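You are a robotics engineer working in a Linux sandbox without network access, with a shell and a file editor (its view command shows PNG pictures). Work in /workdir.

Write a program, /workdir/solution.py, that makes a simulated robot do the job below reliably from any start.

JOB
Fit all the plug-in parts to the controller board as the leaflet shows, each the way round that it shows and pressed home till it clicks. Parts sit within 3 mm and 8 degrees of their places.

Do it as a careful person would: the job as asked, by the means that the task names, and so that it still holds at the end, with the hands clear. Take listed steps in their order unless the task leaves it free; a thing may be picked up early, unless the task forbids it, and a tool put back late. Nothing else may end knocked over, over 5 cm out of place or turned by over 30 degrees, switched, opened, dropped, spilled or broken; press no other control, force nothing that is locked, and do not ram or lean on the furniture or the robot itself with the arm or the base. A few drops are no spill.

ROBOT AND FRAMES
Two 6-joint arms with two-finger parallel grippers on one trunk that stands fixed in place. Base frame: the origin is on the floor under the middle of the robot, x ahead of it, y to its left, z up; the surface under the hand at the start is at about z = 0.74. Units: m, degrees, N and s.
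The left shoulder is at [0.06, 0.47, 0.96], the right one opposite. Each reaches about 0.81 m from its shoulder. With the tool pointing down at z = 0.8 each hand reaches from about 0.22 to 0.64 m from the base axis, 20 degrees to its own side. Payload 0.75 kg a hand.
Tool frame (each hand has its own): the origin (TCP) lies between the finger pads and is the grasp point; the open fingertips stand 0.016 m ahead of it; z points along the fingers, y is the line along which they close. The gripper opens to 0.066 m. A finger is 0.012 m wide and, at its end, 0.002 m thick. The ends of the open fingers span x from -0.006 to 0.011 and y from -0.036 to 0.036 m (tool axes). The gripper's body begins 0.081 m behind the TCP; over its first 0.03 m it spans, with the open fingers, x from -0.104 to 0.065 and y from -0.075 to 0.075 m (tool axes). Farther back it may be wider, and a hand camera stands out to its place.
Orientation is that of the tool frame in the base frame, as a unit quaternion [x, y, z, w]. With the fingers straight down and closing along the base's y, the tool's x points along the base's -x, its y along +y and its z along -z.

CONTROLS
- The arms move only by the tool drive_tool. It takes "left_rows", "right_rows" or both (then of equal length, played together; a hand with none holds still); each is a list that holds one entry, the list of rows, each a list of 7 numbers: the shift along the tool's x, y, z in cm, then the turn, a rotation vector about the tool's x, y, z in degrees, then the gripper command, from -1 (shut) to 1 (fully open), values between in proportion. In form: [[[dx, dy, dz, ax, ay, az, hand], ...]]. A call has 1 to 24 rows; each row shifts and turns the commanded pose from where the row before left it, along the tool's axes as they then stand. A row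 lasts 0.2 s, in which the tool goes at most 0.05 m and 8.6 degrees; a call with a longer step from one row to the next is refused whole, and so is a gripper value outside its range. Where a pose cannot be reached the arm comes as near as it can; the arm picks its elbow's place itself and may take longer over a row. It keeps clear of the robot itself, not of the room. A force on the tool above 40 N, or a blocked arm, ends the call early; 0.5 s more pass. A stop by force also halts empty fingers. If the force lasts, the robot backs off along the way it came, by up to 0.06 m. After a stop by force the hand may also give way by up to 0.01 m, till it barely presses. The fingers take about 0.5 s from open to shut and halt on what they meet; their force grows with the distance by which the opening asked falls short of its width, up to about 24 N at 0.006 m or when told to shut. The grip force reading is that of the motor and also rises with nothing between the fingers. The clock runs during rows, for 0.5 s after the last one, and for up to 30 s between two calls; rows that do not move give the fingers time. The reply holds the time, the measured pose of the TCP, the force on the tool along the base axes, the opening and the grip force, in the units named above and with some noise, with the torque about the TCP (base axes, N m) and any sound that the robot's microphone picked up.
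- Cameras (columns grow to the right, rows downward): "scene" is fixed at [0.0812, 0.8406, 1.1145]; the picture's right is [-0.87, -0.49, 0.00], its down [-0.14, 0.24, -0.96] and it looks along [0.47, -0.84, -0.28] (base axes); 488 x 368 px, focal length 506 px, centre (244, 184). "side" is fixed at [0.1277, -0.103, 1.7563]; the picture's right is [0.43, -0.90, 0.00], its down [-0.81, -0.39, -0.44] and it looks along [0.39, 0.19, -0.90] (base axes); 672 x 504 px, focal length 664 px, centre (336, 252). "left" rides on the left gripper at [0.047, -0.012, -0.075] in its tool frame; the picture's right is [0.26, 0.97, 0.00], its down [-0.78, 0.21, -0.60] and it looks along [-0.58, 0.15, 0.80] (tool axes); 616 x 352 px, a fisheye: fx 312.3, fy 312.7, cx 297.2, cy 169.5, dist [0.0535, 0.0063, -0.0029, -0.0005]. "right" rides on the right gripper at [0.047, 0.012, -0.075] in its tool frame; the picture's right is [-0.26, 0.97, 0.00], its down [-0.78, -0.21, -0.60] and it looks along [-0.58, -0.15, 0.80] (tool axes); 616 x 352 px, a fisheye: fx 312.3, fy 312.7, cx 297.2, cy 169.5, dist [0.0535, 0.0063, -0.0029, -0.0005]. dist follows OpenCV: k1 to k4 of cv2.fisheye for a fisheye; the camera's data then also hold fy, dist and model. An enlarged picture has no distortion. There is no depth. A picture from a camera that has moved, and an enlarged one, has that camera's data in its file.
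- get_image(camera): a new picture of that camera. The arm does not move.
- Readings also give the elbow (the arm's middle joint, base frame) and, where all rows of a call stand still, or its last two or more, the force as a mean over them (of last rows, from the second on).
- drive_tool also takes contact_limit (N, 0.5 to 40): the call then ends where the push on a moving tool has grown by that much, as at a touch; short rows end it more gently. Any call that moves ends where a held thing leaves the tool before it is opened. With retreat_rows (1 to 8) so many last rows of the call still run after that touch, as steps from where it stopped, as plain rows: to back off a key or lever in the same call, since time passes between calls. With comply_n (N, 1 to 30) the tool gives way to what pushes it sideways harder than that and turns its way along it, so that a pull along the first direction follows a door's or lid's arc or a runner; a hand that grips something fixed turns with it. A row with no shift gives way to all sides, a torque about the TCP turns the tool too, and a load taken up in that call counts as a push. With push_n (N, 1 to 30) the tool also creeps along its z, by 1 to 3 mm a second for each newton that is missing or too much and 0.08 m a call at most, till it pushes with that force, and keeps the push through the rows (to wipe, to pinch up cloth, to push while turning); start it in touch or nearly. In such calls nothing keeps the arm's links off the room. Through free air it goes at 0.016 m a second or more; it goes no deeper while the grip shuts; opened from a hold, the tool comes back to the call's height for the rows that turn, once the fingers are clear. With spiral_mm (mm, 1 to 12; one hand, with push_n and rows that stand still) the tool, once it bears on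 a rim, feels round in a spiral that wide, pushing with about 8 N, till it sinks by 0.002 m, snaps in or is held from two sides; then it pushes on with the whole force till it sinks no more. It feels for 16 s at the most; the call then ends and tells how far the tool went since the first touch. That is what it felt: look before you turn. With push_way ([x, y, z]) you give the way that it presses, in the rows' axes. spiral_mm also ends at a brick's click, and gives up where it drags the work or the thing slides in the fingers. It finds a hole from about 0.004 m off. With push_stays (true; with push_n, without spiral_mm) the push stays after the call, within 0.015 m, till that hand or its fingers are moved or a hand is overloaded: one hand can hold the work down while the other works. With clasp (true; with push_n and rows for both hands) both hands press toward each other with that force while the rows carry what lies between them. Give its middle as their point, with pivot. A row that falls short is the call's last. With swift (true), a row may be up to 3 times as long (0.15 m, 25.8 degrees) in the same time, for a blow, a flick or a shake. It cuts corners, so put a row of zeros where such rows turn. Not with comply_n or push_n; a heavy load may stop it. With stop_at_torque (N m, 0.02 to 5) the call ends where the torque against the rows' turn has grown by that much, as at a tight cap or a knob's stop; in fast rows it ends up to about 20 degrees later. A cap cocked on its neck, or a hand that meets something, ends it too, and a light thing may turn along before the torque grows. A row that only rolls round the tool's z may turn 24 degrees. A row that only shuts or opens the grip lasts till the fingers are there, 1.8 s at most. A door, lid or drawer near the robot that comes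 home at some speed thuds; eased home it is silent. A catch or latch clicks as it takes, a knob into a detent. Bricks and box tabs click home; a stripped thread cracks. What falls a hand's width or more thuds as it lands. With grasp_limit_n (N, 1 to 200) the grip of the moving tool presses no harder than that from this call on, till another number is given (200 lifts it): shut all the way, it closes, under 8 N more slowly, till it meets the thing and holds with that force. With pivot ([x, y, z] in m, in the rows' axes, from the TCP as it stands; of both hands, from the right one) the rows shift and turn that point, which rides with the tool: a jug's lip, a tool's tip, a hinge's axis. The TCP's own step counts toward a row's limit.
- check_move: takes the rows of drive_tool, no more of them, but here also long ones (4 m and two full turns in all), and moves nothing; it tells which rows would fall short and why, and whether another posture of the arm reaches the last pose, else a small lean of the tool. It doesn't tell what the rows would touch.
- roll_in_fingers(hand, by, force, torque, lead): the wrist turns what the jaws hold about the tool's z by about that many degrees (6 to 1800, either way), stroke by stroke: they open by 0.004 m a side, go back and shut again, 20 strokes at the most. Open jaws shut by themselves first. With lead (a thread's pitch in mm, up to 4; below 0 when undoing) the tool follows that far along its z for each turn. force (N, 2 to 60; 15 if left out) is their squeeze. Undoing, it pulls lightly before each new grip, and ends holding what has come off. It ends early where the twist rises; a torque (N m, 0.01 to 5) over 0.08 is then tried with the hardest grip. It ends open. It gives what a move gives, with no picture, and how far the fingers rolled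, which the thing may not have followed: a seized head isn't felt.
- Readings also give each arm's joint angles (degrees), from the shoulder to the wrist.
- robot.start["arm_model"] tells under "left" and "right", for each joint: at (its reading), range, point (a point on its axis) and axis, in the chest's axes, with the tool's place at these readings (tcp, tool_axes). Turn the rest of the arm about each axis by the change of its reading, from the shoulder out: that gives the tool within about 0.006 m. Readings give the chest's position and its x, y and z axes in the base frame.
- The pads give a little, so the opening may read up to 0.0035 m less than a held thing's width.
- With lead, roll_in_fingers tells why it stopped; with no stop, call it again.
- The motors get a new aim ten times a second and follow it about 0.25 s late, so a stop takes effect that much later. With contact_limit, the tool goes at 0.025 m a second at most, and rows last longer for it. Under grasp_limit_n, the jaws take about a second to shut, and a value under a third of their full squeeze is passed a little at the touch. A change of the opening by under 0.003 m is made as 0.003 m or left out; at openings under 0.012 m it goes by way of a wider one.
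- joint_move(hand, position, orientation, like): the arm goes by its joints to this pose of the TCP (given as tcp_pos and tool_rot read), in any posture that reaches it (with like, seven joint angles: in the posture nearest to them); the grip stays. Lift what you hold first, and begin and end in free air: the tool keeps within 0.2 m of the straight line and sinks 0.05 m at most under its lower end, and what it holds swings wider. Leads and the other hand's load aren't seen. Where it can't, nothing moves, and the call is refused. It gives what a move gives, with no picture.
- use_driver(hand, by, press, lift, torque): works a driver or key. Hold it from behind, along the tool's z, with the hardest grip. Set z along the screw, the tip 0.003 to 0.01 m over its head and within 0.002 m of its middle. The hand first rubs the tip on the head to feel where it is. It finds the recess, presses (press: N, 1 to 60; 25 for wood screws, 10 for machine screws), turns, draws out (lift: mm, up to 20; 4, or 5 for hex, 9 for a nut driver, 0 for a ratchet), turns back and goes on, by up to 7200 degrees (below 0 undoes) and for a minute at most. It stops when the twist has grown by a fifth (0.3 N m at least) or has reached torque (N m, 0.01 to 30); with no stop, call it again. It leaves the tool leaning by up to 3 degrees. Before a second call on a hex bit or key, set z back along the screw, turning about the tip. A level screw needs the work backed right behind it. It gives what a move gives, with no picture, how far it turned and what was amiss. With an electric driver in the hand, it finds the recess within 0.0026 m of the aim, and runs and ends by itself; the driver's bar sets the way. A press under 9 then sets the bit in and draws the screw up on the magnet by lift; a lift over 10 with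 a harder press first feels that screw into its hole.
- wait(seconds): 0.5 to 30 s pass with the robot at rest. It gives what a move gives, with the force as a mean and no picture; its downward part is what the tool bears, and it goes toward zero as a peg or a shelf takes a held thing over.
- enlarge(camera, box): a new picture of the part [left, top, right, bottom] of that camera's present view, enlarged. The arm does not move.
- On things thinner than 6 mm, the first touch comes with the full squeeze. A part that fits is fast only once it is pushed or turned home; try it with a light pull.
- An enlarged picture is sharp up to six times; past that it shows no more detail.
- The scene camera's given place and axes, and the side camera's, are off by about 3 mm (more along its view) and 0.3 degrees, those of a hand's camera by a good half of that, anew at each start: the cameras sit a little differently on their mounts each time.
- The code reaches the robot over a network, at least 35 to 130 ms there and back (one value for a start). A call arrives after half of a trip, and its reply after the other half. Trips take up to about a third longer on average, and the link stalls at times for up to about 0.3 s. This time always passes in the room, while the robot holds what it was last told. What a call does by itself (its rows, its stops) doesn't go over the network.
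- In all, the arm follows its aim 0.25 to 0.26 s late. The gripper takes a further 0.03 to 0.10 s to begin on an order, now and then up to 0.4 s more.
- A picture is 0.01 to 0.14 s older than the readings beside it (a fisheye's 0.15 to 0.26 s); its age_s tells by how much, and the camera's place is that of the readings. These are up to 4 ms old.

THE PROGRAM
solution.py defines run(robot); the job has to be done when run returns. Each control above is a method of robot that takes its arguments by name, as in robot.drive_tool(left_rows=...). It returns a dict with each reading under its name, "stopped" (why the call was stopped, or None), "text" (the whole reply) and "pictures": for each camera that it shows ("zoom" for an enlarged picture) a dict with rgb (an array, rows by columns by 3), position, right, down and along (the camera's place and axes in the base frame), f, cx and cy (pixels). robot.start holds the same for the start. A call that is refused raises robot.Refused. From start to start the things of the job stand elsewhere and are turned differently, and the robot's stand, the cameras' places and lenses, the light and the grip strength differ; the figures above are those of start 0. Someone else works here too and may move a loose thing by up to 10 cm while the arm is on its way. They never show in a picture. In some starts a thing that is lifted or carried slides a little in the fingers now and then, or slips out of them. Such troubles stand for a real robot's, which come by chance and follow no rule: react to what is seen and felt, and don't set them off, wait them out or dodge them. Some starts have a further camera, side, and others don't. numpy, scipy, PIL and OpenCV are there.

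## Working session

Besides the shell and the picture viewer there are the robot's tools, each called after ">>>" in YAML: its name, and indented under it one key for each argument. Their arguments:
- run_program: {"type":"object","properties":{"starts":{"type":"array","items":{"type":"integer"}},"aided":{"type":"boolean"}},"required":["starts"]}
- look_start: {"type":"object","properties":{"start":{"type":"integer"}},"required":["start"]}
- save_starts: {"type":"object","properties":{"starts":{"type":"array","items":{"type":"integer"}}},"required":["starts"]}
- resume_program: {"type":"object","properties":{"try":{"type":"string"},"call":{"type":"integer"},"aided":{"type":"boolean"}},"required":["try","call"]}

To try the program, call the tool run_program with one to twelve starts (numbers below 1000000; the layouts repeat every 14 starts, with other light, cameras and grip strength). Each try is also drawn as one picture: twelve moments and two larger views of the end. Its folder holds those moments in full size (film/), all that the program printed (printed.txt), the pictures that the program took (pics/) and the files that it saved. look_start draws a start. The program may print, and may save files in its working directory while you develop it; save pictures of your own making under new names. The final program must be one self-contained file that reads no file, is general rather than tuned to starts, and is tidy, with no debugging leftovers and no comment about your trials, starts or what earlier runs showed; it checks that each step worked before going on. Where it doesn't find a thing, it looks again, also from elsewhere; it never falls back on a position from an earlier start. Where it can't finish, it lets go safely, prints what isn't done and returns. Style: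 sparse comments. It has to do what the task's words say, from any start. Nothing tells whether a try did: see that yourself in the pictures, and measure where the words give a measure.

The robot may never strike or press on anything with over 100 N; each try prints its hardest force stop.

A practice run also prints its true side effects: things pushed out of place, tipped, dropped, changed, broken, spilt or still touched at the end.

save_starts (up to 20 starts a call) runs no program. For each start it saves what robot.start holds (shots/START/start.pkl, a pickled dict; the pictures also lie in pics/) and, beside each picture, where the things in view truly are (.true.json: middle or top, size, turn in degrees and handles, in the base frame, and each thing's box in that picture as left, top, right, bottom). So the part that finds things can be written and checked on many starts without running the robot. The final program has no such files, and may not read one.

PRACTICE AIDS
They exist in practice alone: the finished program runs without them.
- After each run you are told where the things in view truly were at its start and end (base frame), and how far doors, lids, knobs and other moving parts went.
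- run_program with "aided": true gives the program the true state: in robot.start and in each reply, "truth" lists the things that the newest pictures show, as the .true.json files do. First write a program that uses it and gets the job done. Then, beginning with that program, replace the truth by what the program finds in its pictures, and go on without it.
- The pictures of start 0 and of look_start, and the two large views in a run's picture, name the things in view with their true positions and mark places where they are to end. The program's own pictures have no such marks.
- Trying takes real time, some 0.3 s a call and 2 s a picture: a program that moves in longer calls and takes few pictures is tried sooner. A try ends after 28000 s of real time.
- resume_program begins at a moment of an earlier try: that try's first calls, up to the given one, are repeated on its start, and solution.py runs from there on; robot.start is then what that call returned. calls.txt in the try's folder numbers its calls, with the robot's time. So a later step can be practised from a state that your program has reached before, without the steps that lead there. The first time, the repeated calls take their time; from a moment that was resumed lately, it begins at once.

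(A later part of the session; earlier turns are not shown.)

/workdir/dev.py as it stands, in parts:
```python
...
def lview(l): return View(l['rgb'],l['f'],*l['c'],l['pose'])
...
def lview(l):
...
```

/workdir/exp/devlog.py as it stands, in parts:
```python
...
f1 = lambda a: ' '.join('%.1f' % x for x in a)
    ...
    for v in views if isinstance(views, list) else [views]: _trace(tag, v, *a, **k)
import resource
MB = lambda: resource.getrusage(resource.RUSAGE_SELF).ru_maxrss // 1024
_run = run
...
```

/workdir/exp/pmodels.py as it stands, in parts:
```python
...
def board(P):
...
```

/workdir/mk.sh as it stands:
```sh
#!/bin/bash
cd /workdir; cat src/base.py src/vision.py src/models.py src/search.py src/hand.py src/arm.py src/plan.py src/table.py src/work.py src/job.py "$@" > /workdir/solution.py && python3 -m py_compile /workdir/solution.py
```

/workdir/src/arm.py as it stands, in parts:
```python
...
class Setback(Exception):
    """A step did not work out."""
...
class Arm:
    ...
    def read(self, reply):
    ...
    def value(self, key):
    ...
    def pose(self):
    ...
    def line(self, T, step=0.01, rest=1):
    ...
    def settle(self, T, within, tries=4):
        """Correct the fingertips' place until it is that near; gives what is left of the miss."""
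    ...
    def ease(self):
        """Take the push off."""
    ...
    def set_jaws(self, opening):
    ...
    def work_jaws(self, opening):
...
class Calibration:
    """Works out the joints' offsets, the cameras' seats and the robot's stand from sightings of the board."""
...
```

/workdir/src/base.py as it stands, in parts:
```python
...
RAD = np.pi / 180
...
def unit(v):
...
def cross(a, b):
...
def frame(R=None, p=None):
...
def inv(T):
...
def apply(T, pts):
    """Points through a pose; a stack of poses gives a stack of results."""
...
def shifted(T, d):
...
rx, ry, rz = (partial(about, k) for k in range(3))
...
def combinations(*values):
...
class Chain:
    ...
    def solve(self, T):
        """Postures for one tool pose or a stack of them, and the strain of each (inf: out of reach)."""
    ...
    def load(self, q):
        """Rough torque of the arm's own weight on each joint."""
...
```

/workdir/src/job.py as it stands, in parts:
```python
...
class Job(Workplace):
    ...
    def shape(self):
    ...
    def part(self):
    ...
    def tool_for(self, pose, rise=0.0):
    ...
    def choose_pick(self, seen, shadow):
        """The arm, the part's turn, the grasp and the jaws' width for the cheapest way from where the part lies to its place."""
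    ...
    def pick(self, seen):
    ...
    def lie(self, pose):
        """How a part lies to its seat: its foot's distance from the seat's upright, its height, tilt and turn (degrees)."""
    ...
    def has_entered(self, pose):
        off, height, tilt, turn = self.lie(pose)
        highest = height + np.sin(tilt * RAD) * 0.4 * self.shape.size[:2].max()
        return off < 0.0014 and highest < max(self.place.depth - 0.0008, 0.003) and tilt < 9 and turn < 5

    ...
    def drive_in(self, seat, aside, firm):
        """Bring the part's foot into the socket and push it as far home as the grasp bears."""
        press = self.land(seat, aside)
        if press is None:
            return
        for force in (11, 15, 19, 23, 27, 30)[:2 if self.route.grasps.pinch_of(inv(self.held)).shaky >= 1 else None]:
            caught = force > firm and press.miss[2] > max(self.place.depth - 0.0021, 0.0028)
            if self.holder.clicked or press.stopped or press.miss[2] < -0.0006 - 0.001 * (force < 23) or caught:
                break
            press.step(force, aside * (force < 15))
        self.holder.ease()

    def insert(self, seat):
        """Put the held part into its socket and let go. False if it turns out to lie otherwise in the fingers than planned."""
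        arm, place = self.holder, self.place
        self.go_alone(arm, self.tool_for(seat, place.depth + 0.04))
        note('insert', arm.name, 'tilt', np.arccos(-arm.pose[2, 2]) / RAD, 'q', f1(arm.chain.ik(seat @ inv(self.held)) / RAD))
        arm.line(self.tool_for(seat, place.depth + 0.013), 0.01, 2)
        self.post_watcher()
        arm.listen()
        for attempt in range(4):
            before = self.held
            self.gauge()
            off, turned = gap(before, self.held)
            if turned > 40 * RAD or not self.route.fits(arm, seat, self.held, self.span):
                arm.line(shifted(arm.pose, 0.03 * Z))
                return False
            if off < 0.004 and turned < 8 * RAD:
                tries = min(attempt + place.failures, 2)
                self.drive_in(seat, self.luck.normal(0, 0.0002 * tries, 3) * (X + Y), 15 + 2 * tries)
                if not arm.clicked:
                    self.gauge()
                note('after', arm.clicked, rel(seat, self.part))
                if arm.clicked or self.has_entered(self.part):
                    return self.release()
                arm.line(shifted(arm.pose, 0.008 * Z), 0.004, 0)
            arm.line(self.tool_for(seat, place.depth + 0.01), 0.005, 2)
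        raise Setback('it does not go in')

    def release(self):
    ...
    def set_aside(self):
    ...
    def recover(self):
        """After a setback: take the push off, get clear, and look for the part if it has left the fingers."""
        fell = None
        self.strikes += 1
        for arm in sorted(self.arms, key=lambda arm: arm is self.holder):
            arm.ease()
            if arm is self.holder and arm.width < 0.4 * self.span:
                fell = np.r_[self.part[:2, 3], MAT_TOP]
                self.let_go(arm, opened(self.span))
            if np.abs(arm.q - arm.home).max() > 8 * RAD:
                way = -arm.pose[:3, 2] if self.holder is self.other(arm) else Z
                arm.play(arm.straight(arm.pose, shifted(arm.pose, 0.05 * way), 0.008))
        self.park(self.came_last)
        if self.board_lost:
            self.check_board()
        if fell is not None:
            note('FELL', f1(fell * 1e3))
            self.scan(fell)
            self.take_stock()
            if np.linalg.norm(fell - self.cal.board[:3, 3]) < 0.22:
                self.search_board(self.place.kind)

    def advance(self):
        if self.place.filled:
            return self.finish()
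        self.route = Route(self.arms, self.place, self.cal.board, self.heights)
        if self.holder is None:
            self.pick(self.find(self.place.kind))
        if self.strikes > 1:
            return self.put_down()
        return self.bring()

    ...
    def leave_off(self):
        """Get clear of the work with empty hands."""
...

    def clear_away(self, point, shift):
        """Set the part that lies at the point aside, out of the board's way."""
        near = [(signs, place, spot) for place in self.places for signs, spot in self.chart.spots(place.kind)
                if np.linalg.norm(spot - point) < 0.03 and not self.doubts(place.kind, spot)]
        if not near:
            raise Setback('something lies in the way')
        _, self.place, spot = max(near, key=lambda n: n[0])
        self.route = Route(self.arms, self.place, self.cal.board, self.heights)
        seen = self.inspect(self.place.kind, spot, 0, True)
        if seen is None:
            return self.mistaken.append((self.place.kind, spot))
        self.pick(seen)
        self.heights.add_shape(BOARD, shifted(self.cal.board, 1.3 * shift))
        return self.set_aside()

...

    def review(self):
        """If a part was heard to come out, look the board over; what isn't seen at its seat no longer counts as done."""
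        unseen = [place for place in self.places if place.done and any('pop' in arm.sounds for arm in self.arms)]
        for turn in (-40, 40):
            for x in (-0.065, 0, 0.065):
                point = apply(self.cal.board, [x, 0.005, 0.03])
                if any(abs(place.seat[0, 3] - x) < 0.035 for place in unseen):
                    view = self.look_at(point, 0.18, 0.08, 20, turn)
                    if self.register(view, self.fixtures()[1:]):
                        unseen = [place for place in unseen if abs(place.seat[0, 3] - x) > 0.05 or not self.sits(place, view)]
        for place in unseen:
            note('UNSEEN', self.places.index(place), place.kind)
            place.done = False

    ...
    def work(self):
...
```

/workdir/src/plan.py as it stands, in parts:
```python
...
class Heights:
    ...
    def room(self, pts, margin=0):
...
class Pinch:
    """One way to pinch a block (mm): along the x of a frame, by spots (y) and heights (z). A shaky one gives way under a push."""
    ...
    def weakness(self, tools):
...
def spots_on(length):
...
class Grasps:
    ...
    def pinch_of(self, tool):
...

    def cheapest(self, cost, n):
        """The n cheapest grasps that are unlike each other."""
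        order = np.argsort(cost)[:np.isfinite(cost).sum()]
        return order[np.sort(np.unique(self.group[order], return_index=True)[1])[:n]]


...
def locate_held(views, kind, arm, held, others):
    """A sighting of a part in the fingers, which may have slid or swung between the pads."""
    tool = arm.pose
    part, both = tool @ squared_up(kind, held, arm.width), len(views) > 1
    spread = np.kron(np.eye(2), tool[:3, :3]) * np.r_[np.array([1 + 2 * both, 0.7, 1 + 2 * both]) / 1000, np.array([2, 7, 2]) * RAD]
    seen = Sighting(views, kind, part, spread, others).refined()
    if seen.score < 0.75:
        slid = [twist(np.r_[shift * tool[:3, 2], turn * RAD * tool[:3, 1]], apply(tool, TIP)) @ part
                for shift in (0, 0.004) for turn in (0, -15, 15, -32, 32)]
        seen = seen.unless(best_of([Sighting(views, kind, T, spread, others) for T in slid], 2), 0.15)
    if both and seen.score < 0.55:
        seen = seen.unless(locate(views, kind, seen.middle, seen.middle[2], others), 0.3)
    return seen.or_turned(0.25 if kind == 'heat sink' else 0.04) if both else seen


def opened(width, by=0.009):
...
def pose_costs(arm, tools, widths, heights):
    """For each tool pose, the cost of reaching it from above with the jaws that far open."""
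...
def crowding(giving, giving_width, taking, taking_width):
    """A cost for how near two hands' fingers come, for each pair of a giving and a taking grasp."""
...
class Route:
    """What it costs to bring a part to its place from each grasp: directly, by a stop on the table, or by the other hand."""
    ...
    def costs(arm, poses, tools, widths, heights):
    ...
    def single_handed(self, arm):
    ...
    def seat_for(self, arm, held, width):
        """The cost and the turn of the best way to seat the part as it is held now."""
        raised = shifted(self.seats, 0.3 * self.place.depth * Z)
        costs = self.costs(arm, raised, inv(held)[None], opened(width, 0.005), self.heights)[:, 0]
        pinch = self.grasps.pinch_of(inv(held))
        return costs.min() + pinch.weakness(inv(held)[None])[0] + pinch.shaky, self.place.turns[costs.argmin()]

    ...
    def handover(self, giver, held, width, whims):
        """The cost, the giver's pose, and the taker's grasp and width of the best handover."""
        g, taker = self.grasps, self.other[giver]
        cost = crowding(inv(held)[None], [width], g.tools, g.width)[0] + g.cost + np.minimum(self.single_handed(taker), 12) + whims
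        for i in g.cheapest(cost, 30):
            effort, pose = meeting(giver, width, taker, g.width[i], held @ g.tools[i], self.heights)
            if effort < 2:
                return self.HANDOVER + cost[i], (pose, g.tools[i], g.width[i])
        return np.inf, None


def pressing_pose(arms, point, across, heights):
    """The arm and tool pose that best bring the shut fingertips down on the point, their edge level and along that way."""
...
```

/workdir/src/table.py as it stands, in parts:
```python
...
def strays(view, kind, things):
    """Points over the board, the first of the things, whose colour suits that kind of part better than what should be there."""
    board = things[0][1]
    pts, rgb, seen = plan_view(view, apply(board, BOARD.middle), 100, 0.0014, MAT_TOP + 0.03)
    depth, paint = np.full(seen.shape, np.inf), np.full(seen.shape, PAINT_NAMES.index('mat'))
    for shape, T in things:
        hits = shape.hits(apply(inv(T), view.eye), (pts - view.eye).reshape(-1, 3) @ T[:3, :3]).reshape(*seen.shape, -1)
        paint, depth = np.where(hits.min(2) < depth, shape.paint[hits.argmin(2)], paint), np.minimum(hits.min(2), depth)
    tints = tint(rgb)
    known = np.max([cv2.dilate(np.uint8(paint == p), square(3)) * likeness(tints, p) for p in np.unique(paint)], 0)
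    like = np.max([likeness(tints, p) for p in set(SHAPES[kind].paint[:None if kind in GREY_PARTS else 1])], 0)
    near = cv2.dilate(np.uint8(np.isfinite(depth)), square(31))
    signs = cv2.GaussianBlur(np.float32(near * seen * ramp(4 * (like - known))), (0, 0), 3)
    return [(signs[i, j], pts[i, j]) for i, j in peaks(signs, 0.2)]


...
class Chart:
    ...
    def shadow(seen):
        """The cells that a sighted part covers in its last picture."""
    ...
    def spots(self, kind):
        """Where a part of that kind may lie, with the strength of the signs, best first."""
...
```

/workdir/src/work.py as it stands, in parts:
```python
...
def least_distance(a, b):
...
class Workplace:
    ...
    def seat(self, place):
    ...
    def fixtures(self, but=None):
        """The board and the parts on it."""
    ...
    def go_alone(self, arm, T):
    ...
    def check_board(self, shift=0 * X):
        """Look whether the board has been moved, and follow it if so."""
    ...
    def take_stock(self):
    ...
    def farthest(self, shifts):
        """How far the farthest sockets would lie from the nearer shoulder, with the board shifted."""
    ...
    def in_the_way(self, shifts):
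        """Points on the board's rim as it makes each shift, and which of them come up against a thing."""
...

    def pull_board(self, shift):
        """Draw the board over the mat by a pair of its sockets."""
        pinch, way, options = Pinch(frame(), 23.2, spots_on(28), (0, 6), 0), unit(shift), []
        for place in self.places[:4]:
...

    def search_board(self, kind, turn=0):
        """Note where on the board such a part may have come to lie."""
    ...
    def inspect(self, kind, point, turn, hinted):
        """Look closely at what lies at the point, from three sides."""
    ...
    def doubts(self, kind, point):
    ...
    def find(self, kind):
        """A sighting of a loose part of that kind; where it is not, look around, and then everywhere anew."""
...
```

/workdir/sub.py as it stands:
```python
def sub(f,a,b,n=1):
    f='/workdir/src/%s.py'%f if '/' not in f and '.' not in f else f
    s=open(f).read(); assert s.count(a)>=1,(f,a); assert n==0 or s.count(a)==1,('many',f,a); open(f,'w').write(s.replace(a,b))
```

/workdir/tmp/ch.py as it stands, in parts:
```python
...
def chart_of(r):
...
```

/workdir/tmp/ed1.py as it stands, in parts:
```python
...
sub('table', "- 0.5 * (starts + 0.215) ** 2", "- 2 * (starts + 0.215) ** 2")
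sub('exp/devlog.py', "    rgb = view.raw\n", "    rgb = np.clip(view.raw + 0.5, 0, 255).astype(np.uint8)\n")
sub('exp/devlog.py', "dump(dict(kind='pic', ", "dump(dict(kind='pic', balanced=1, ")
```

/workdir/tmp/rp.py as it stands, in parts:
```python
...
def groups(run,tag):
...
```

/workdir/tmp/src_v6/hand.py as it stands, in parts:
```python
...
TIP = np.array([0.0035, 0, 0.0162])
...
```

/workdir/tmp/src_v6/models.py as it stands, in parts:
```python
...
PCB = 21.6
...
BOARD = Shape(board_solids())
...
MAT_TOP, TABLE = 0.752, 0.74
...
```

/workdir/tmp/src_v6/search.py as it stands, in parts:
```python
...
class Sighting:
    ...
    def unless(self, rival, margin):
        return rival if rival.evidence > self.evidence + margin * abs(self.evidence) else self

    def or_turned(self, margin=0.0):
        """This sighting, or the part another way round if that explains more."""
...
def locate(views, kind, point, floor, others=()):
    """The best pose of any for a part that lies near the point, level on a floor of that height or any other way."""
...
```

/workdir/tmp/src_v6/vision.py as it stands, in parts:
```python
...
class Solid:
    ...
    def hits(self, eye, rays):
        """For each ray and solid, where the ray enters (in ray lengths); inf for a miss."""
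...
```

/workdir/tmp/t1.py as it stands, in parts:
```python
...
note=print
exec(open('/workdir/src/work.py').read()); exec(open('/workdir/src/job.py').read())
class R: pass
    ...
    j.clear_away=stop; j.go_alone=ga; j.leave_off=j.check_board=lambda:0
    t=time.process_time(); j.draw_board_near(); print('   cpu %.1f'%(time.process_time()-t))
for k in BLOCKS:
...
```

```bash
cd /workdir; cat > tmp/ed5.py <<'EOF'
from sub import sub
sub('search', "rival.evidence > self.evidence + margin * abs(self.evidence) else", "rival.evidence > self.evidence + margin else")
sub('plan', "for T in slid], 2), 0.15)", "for T in slid], 2), 0.15 * abs(seen.evidence))")
sub('plan', "seen.middle[2], others), 0.3)", "seen.middle[2], others), 10 + 0.3 * abs(seen.evidence))")
sub('plan', "seen.or_turned(0.25 if kind == 'heat sink' else 0.04) if both", "seen.or_turned(12 + (0.25 if kind == 'heat sink' else 0.04) * abs(seen.evidence)) if both")
sub('plan', """    def cheapest(self, cost, n):""", """    def shakiness(self, tool):
        pinch = self.pinch_of(tool)
        return pinch.shaky + pinch.weakness(tool[None])[0] - pinch.cost

    def cheapest(self, cost, n):""")
sub('plan', """        pinch = self.grasps.pinch_of(inv(held))
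        return costs.min() + pinch.weakness(inv(held)[None])[0] + pinch.shaky, self""", """        return costs.min() + self.grasps.pinch_of(inv(held)).cost + self.grasps.shakiness(inv(held)), self""")
sub('job', "self.route.grasps.pinch_of(inv(self.held)).shaky >= 1 else", "self.route.grasps.shakiness(inv(self.held)) >= 1 else")
sub('job', "return off < 0.0014 and highest < max(self.place.depth - 0.0008, 0.003) and tilt < 9 and turn < 5",
    "return off < 0.0014 + 7e-5 * tilt and highest < max(self.place.depth - 0.0008, 0.003) and tilt < 6 + 1500 * self.place.depth and turn < 5")
sub('job', """            arm.line(self.tool_for(seat, place.depth + 0.01), 0.005, 2)
        raise Setback('it does not go in')
""", """                if arm.pose[2, 3] < low + 0.0025:
                    arm.ease()
                    return self.release()
            arm.line(self.tool_for(seat, place.depth + 0.01), 0.005)
        raise Setback('it does not go in')
""")
sub('job', """                arm.line(shifted(arm.pose, 0.008 * Z), 0.004, 0)
""", """                low = arm.pose[2, 3]
                arm.line(shifted(arm.pose, 0.009 * Z), 0.004)
""")
sub('job', """        fell = None
        self.strikes += 1
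""", """        fell = None
        self.strikes += 1
        self.board_lost |= any(np.all(np.abs(apply(inv(self.cal.board), arm.pose[:3, 3])) < [0.14, 0.1, 0.08]) for arm in self.arms)
""")
sub('job', """                fell = np.r_[self.part[:2, 3], MAT_TOP]
""", """                fell = np.r_[self.part[:2, 3], MAT_TOP]
                self.place.filled = self.lie(self.part)[0] < 0.01
""")
sub('job', """        if fell is not None:
            note""", """        if fell is not None and not self.place.filled:
            note""")
sub('job', """            self.pick(self.find(self.place.kind))
""", """            seen = self.find(self.place.kind)
            if self.has_entered(seen.pose):
                self.place.filled = True
                return None
            self.pick(seen)
""")
sub('job', "        self.place.filled = True\n", "        self.place.filled = True\n")
# pull
s = open('src/work.py').read()
a, b = s.index("    def pull_board"), s.index("    def search_board")
s = s[:a] + '''    def handle_for(self, shift):
        """The arm, tool pose and jaws' width to draw the board by: a socket near the line of the pull, pinched along it."""
        way, handles, options = unit(shift) @ self.cal.board[:3, :3], [], []
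        for lo, hi in zip(BOARD.lo, BOARD.hi):
            if np.isclose(lo[2], PCB / 1000) and 0.03 < hi[2] < 0.033:
                middle = np.r_[(lo + hi)[:2] / 2, hi[2] - 0.006]
                handles += [(60 * abs(cross(middle, way)[2]) - 6 * middle @ way - 5 * abs(way[k]), k, middle, (hi - lo)[[k, 1 - k]]) for k in (0, 1)]
        for extra, k, middle, (width, length) in sorted(handles, key=lambda h: h[0])[:6]:
            pinch = Pinch(frame(rz(k * np.pi / 2)), 1000 * width, spots_on(1000 * length), (0, 6), extra)
            tools = self.cal.board @ shifted(pinch.tools, middle)
            for arm in self.arms:
                cost = pose_costs(arm, tools, opened(width), self.heights) + arm.chain.solve(shifted(tools, shift))[1] + pinch.weakness(pinch.tools)
                options.append((cost.min(), arm, tools[cost.argmin()], width))
        cost, arm, tool, width = min(options, key=lambda o: o[0])
        note('pull', arm.name, cost, f1(shift * 1e3), 'w', width * 1e3, 'tilt', np.arccos(-tool[2, 2]) / RAD, 'at', f1(apply(inv(self.cal.board) @ tool, TIP) * 1e3))
        if cost == np.inf:
            raise Setback('no way to take hold of the board')
        return arm, tool, width

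    def pull_board(self, shift):
        arm, tool, width = self.handle_for(shift)
        arm.set_jaws(opened(width))
        self.go_alone(arm, shifted(tool, 0.04 * Z))
        arm.line(shifted(tool, 0.014 * Z), 0.008)
        arm.line(shifted(tool, 0.0007 * Z), 0.004)
        if arm.settle(tool, 0.001) > 0.003:
            raise Setback('the fingers did not get to the board')
        goal, lead = shifted(arm.pose, shift), np.zeros(3)
        try:
            arm.work_jaws(0)
            if abs(arm.width - width) > 0.003:
                raise Setback('the fingers did not close on the board')
            for _ in range(5):
                arm.line(shifted(goal, lead), 0.003)
                left = (apply(goal, TIP) - apply(arm.pose, TIP)) * (X + Y)
                note('  pulled', arm.width * 1e3, 'left', f1(left * 1e3), 'F', f1(arm.value('ft_force')))
                if np.linalg.norm(left) < 0.004:
                    break
                lead = np.clip(lead + 0.8 * left, -0.025, 0.025)
        finally:
            arm.ease()
            arm.work_jaws(opened(width))
        arm.line(shifted(arm.pose, 0.04 * Z), 0.008)
        self.check_board(shift - left)

''' + s[b:]
open('src/work.py', 'w').write(s)
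s = open('src/job.py').read()
a, b = s.index("    def clear_away"), s.index("    def review")
s = s[:a] + '''    def clear_away(self, pts, shift):
        """Set the part that lies at these points aside, out of the board's way."""
        near = [(signs, place, spot) for place in self.places for signs, spot in self.chart.spots(place.kind)
                if least_distance(spot[None], pts) < 0.028 and not self.doubts(place.kind, spot)]
        if not near:
            raise Setback('something lies in the way')
        _, self.place, spot = max(near, key=lambda n: n[0])
        self.route = Route(self.arms, self.place, self.cal.board, self.heights)
        seen = self.inspect(self.place.kind, spot, 0, True)
        if seen:
            self.pick(seen)
            self.bumps.append(apply(shifted(self.cal.board, shift), (BOARD.hull + 0.02 * np.sign(BOARD.hull)) * (X + Y) + 0.01 * Z))
            self.take_stock()
            self.set_aside()
        else:
            self.mistaken.append((self.place.kind, spot))

    def draw_board_near(self):
        """Far sockets are hard to reach, so shift the board a little toward the arms, as there is room."""
        steps = np.stack(combinations(*[np.arange(-12, 13) * 0.003] * 2, 0.0), 1)
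        goals = self.cal.board[:3, 3] + steps[np.linalg.norm(steps, axis=1) < 0.038]
        for attempt in range(6):
            shifts = goals - self.cal.board[:3, 3]
            cost = np.maximum(self.farthest(shifts), 0.685) + 0.15 * np.linalg.norm(shifts, axis=1)
            pts, blocked = self.in_the_way(shifts)
            best, free = cost.argmin(), np.where(blocked.any((1, 2)), np.inf, cost).argmin()
            note('shift', f1(shifts[best] * 1e3), cost[best] * 1e3, 'free', f1(shifts[free] * 1e3), cost[free] * 1e3, 'now', self.farthest(0 * shifts[:1])[0] * 1e3)
            try:
                if attempt < 4 and cost[free] > max(cost[best] + 0.008, 0.712):
                    self.clear_away(pts[best][blocked[best]], shifts[best])
                elif np.linalg.norm(shifts[free]) > 0.012:
                    self.pull_board(shifts[free])
                else:
                    return
            except Setback as trouble:
                note('SETBACK', trouble)
                self.leave_off()
            finally:
                self.bumps.clear()
                self.take_stock()

''' + s[b:]
open('src/job.py', 'w').write(s)
EOF
python3 tmp/ed5.py; sed -i 's/def stop(\*a): .*/def stop(*a): print("   clear",a[0].mean(0)); raise KeyError/; s/def ga(arm,T): .*/def ga(arm,T): raise KeyError/; s/t=time.process_time(); j.draw_board_near(); /t=time.process_time()\n    with suppress(KeyError): j.draw_board_near()\n    with suppress(KeyError): j.pull_board(np.array([-.036,-.009,0]))\n    /; /^for k in BLOCKS/,$d' tmp/t1.py; python3 tmp/t1.py 309 300 312 319 2>&1 | cut -c1-150
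```

```text
309 1 569.2 27.4 753.0 mat 557.0 26.7 139.3 369.5 172.3 -248.0 225.0
shift -36.0 -9.0 0.0 706.2039804658037 free -21.0 -6.0 0.0 715.5023047597284 now 729.7433024116223
   clear [0.4603 0.0029 0.753 ]
pull left -4.144590849842632 -36.0 -9.0 0.0 w 24.400000000000006 tilt 32.0 at 8.3 -43.0 25.8
   cpu 0.4
300 6 510.7 10.7 753.0 mat 553.2 33.4 139.5 370.7 167.5 -225.0 225.0
shift -21.0 3.0 0.0 688.1819805153395 free -21.0 3.0 0.0 688.1819805153395 now 701.251581941772
pull right -4.147714079457421 -21.0 3.0 0.0 w 21.000000000000004 tilt 11.999999999999986 at 84.0 49.4 25.6
pull right -3.1214706374907943 -36.0 -9.0 0.0 w 23.200000000000003 tilt 11.999999999999986 at 40.0 52.4 25.6
   cpu 1.4
312 4 574.4 9.9 753.0 mat 546.2 33.7 138.9 368.8 178.9 -225.0 225.0
shift -36.0 12.0 0.0 733.6574361235162 free -36.0 12.0 0.0 733.6574361235162 now 761.6011589086203
pull left -2.6085031652632726 -36.0 12.0 0.0 w 4.159999999999997 tilt 48.00000000000002 at 30.5 6.0 27.1
pull left -4.417843949202835 -36.0 -9.0 0.0 w 21.000000000000004 tilt 27.999999999999993 at 84.0 11.4 25.9
   cpu 1.5
319 11 571.7 21.9 753.0 mat 542.0 33.8 139.0 368.5 176.0 -235.0 225.0
shift -36.0 -9.0 0.0 728.3749848157717 free -3.0 -3.0 0.0 750.7206124802227 now 753.45989401406
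   clear [ 0.4801 -0.01    0.753 ]
pull left -3.6198476750019326 -36.0 -9.0 0.0 w 4.159999999999997 tilt 27.999999999999993 at -49.5 5.3 25.7
   cpu 1.0
```

```bash
cd /workdir; free -m; cat /sys/fs/cgroup/memory.max 2>/dev/null; cat > tmp/t3.py <<'EOF'
exec(open('/workdir/tmp/t1.py').read().split("for a in sys.argv")[0])
import tracemalloc,resource
r=sorted(glob.glob('/workdir/runs/*_start315'))[-1]
rob=R(); rob.start=pickle.load(open('/workdir/shots/7/start.pkl','rb'))
j=Job(rob); j.chart=chart_of(r); j.cal=Calibration(j.arms,j.chart.board)
G=[g for g in groups(r,'part') if g[0]['notes'][0]=='relay'][0]; V=[lview(l) for l in G]
tracemalloc.start()
def m(n,f):
    tracemalloc.reset_peak(); c=tracemalloc.get_traced_memory()[0]; t=time.process_time()
    try: x=f()
    except Setback as e: x=None
    a,b=tracemalloc.get_traced_memory(); print(n,'kept %d peak %d'%((a-c)/1e6,(b-c)/1e6),'cpu %.1f'%(time.process_time()-t)); return x
m('stock',j.take_stock)
seen=m('locate',lambda:locate(V,'relay',G[0]['point'],G[0]['floor'],j.fixtures()))
j.place=j.places[12]
j.route=m('route',lambda:Route(j.arms,j.place,j.cal.board,j.heights))
m('stops',lambda:j.route.stops)
m('pick',lambda:j.choose_pick(seen,j.chart.shadow(seen)))
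m('strays',lambda:strays(V[0],'relay',j.fixtures()))
m('way',lambda:j.in_the_way(np.zeros((500,3))))
g=j.route.grasps
m('hand',lambda:j.route.handover(j.arms[0],inv(g.tools[100]),g.width[100],0))
m('poke',lambda:pressing_pose(j.arms,apply(j.seat(j.place),j.place.top),X,j.heights))
EOF
python3 tmp/t3.py 2>&1 | cut -c1-150
```

```text
               total        used        free      shared  buff/cache   available
Mem:            3984         381        3227          13         632        3603
Swap:              0           0           0
stock kept 8 peak 26 cpu 0.1
locate kept 9 peak 68 cpu 4.7
route kept 22 peak 92 cpu 0.7
stops kept 16 peak 32 cpu 6.1
pick left inf right inf
pick left inf right inf
pick left inf right inf
pick left inf right inf
pick left inf right inf
pick kept 0 peak 41 cpu 0.6
strays kept 0 peak 110 cpu 0.1
way kept 12 peak 56 cpu 0.1
hand kept 1 peak 319 cpu 0.4
poke kept 0 peak 13 cpu 0.1
```

```bash
cd /workdir; python3 - <<'EOF'
from sub import sub
sub('plan', """        cost = crowding(inv(held)[None], [width], g.tools, g.width)[0] + g.cost + np.minimum(self.single_handed(taker), 12) + whims
""", """        cost = g.cost + np.minimum(self.single_handed(taker), 12) + whims
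        for some in np.array_split(np.arange(len(cost)), 10):
            cost[some] += crowding(inv(held)[None], [width], g.tools[some], g.width[some])[0]
""")
sub('table', """        hits = shape.hits(apply(inv(T), view.eye), (pts - view.eye).reshape(-1, 3) @ T[:3, :3]).reshape(*seen.shape, -1)
""", """        hits = np.array([shape.hits(apply(inv(T), view.eye), rays) for rays in (pts - view.eye) @ T[:3, :3]])
""")
sub('exp/devlog.py', "import resource\n", "import resource, ctypes\nctypes.CDLL('libc.so.6').mallopt(-3, 1 << 20); ctypes.CDLL('libc.so.6').mallopt(-1, 1 << 21)\n")
EOF
python3 tmp/t3.py 2>&1 | grep -v inf | cut -c1-150; ./mk.sh exp/devlog.py && python3 lint.py; python3 -c "
import ctypes; print(ctypes.CDLL('libc.so.6').mallopt(-3, 1 << 20))"; cp -r src tmp/src_v7
```

```text
stock kept 8 peak 26 cpu 0.1
locate kept 9 peak 68 cpu 4.7
route kept 22 peak 92 cpu 0.6
stops kept 16 peak 32 cpu 6.2
pick kept 0 peak 41 cpu 0.6
strays kept 0 peak 21 cpu 0.1
way kept 12 peak 56 cpu 0.1
hand kept 1 peak 44 cpu 0.2
poke kept 0 peak 13 cpu 0.1
unused: ['LOG', 'os'] [] []
1
```

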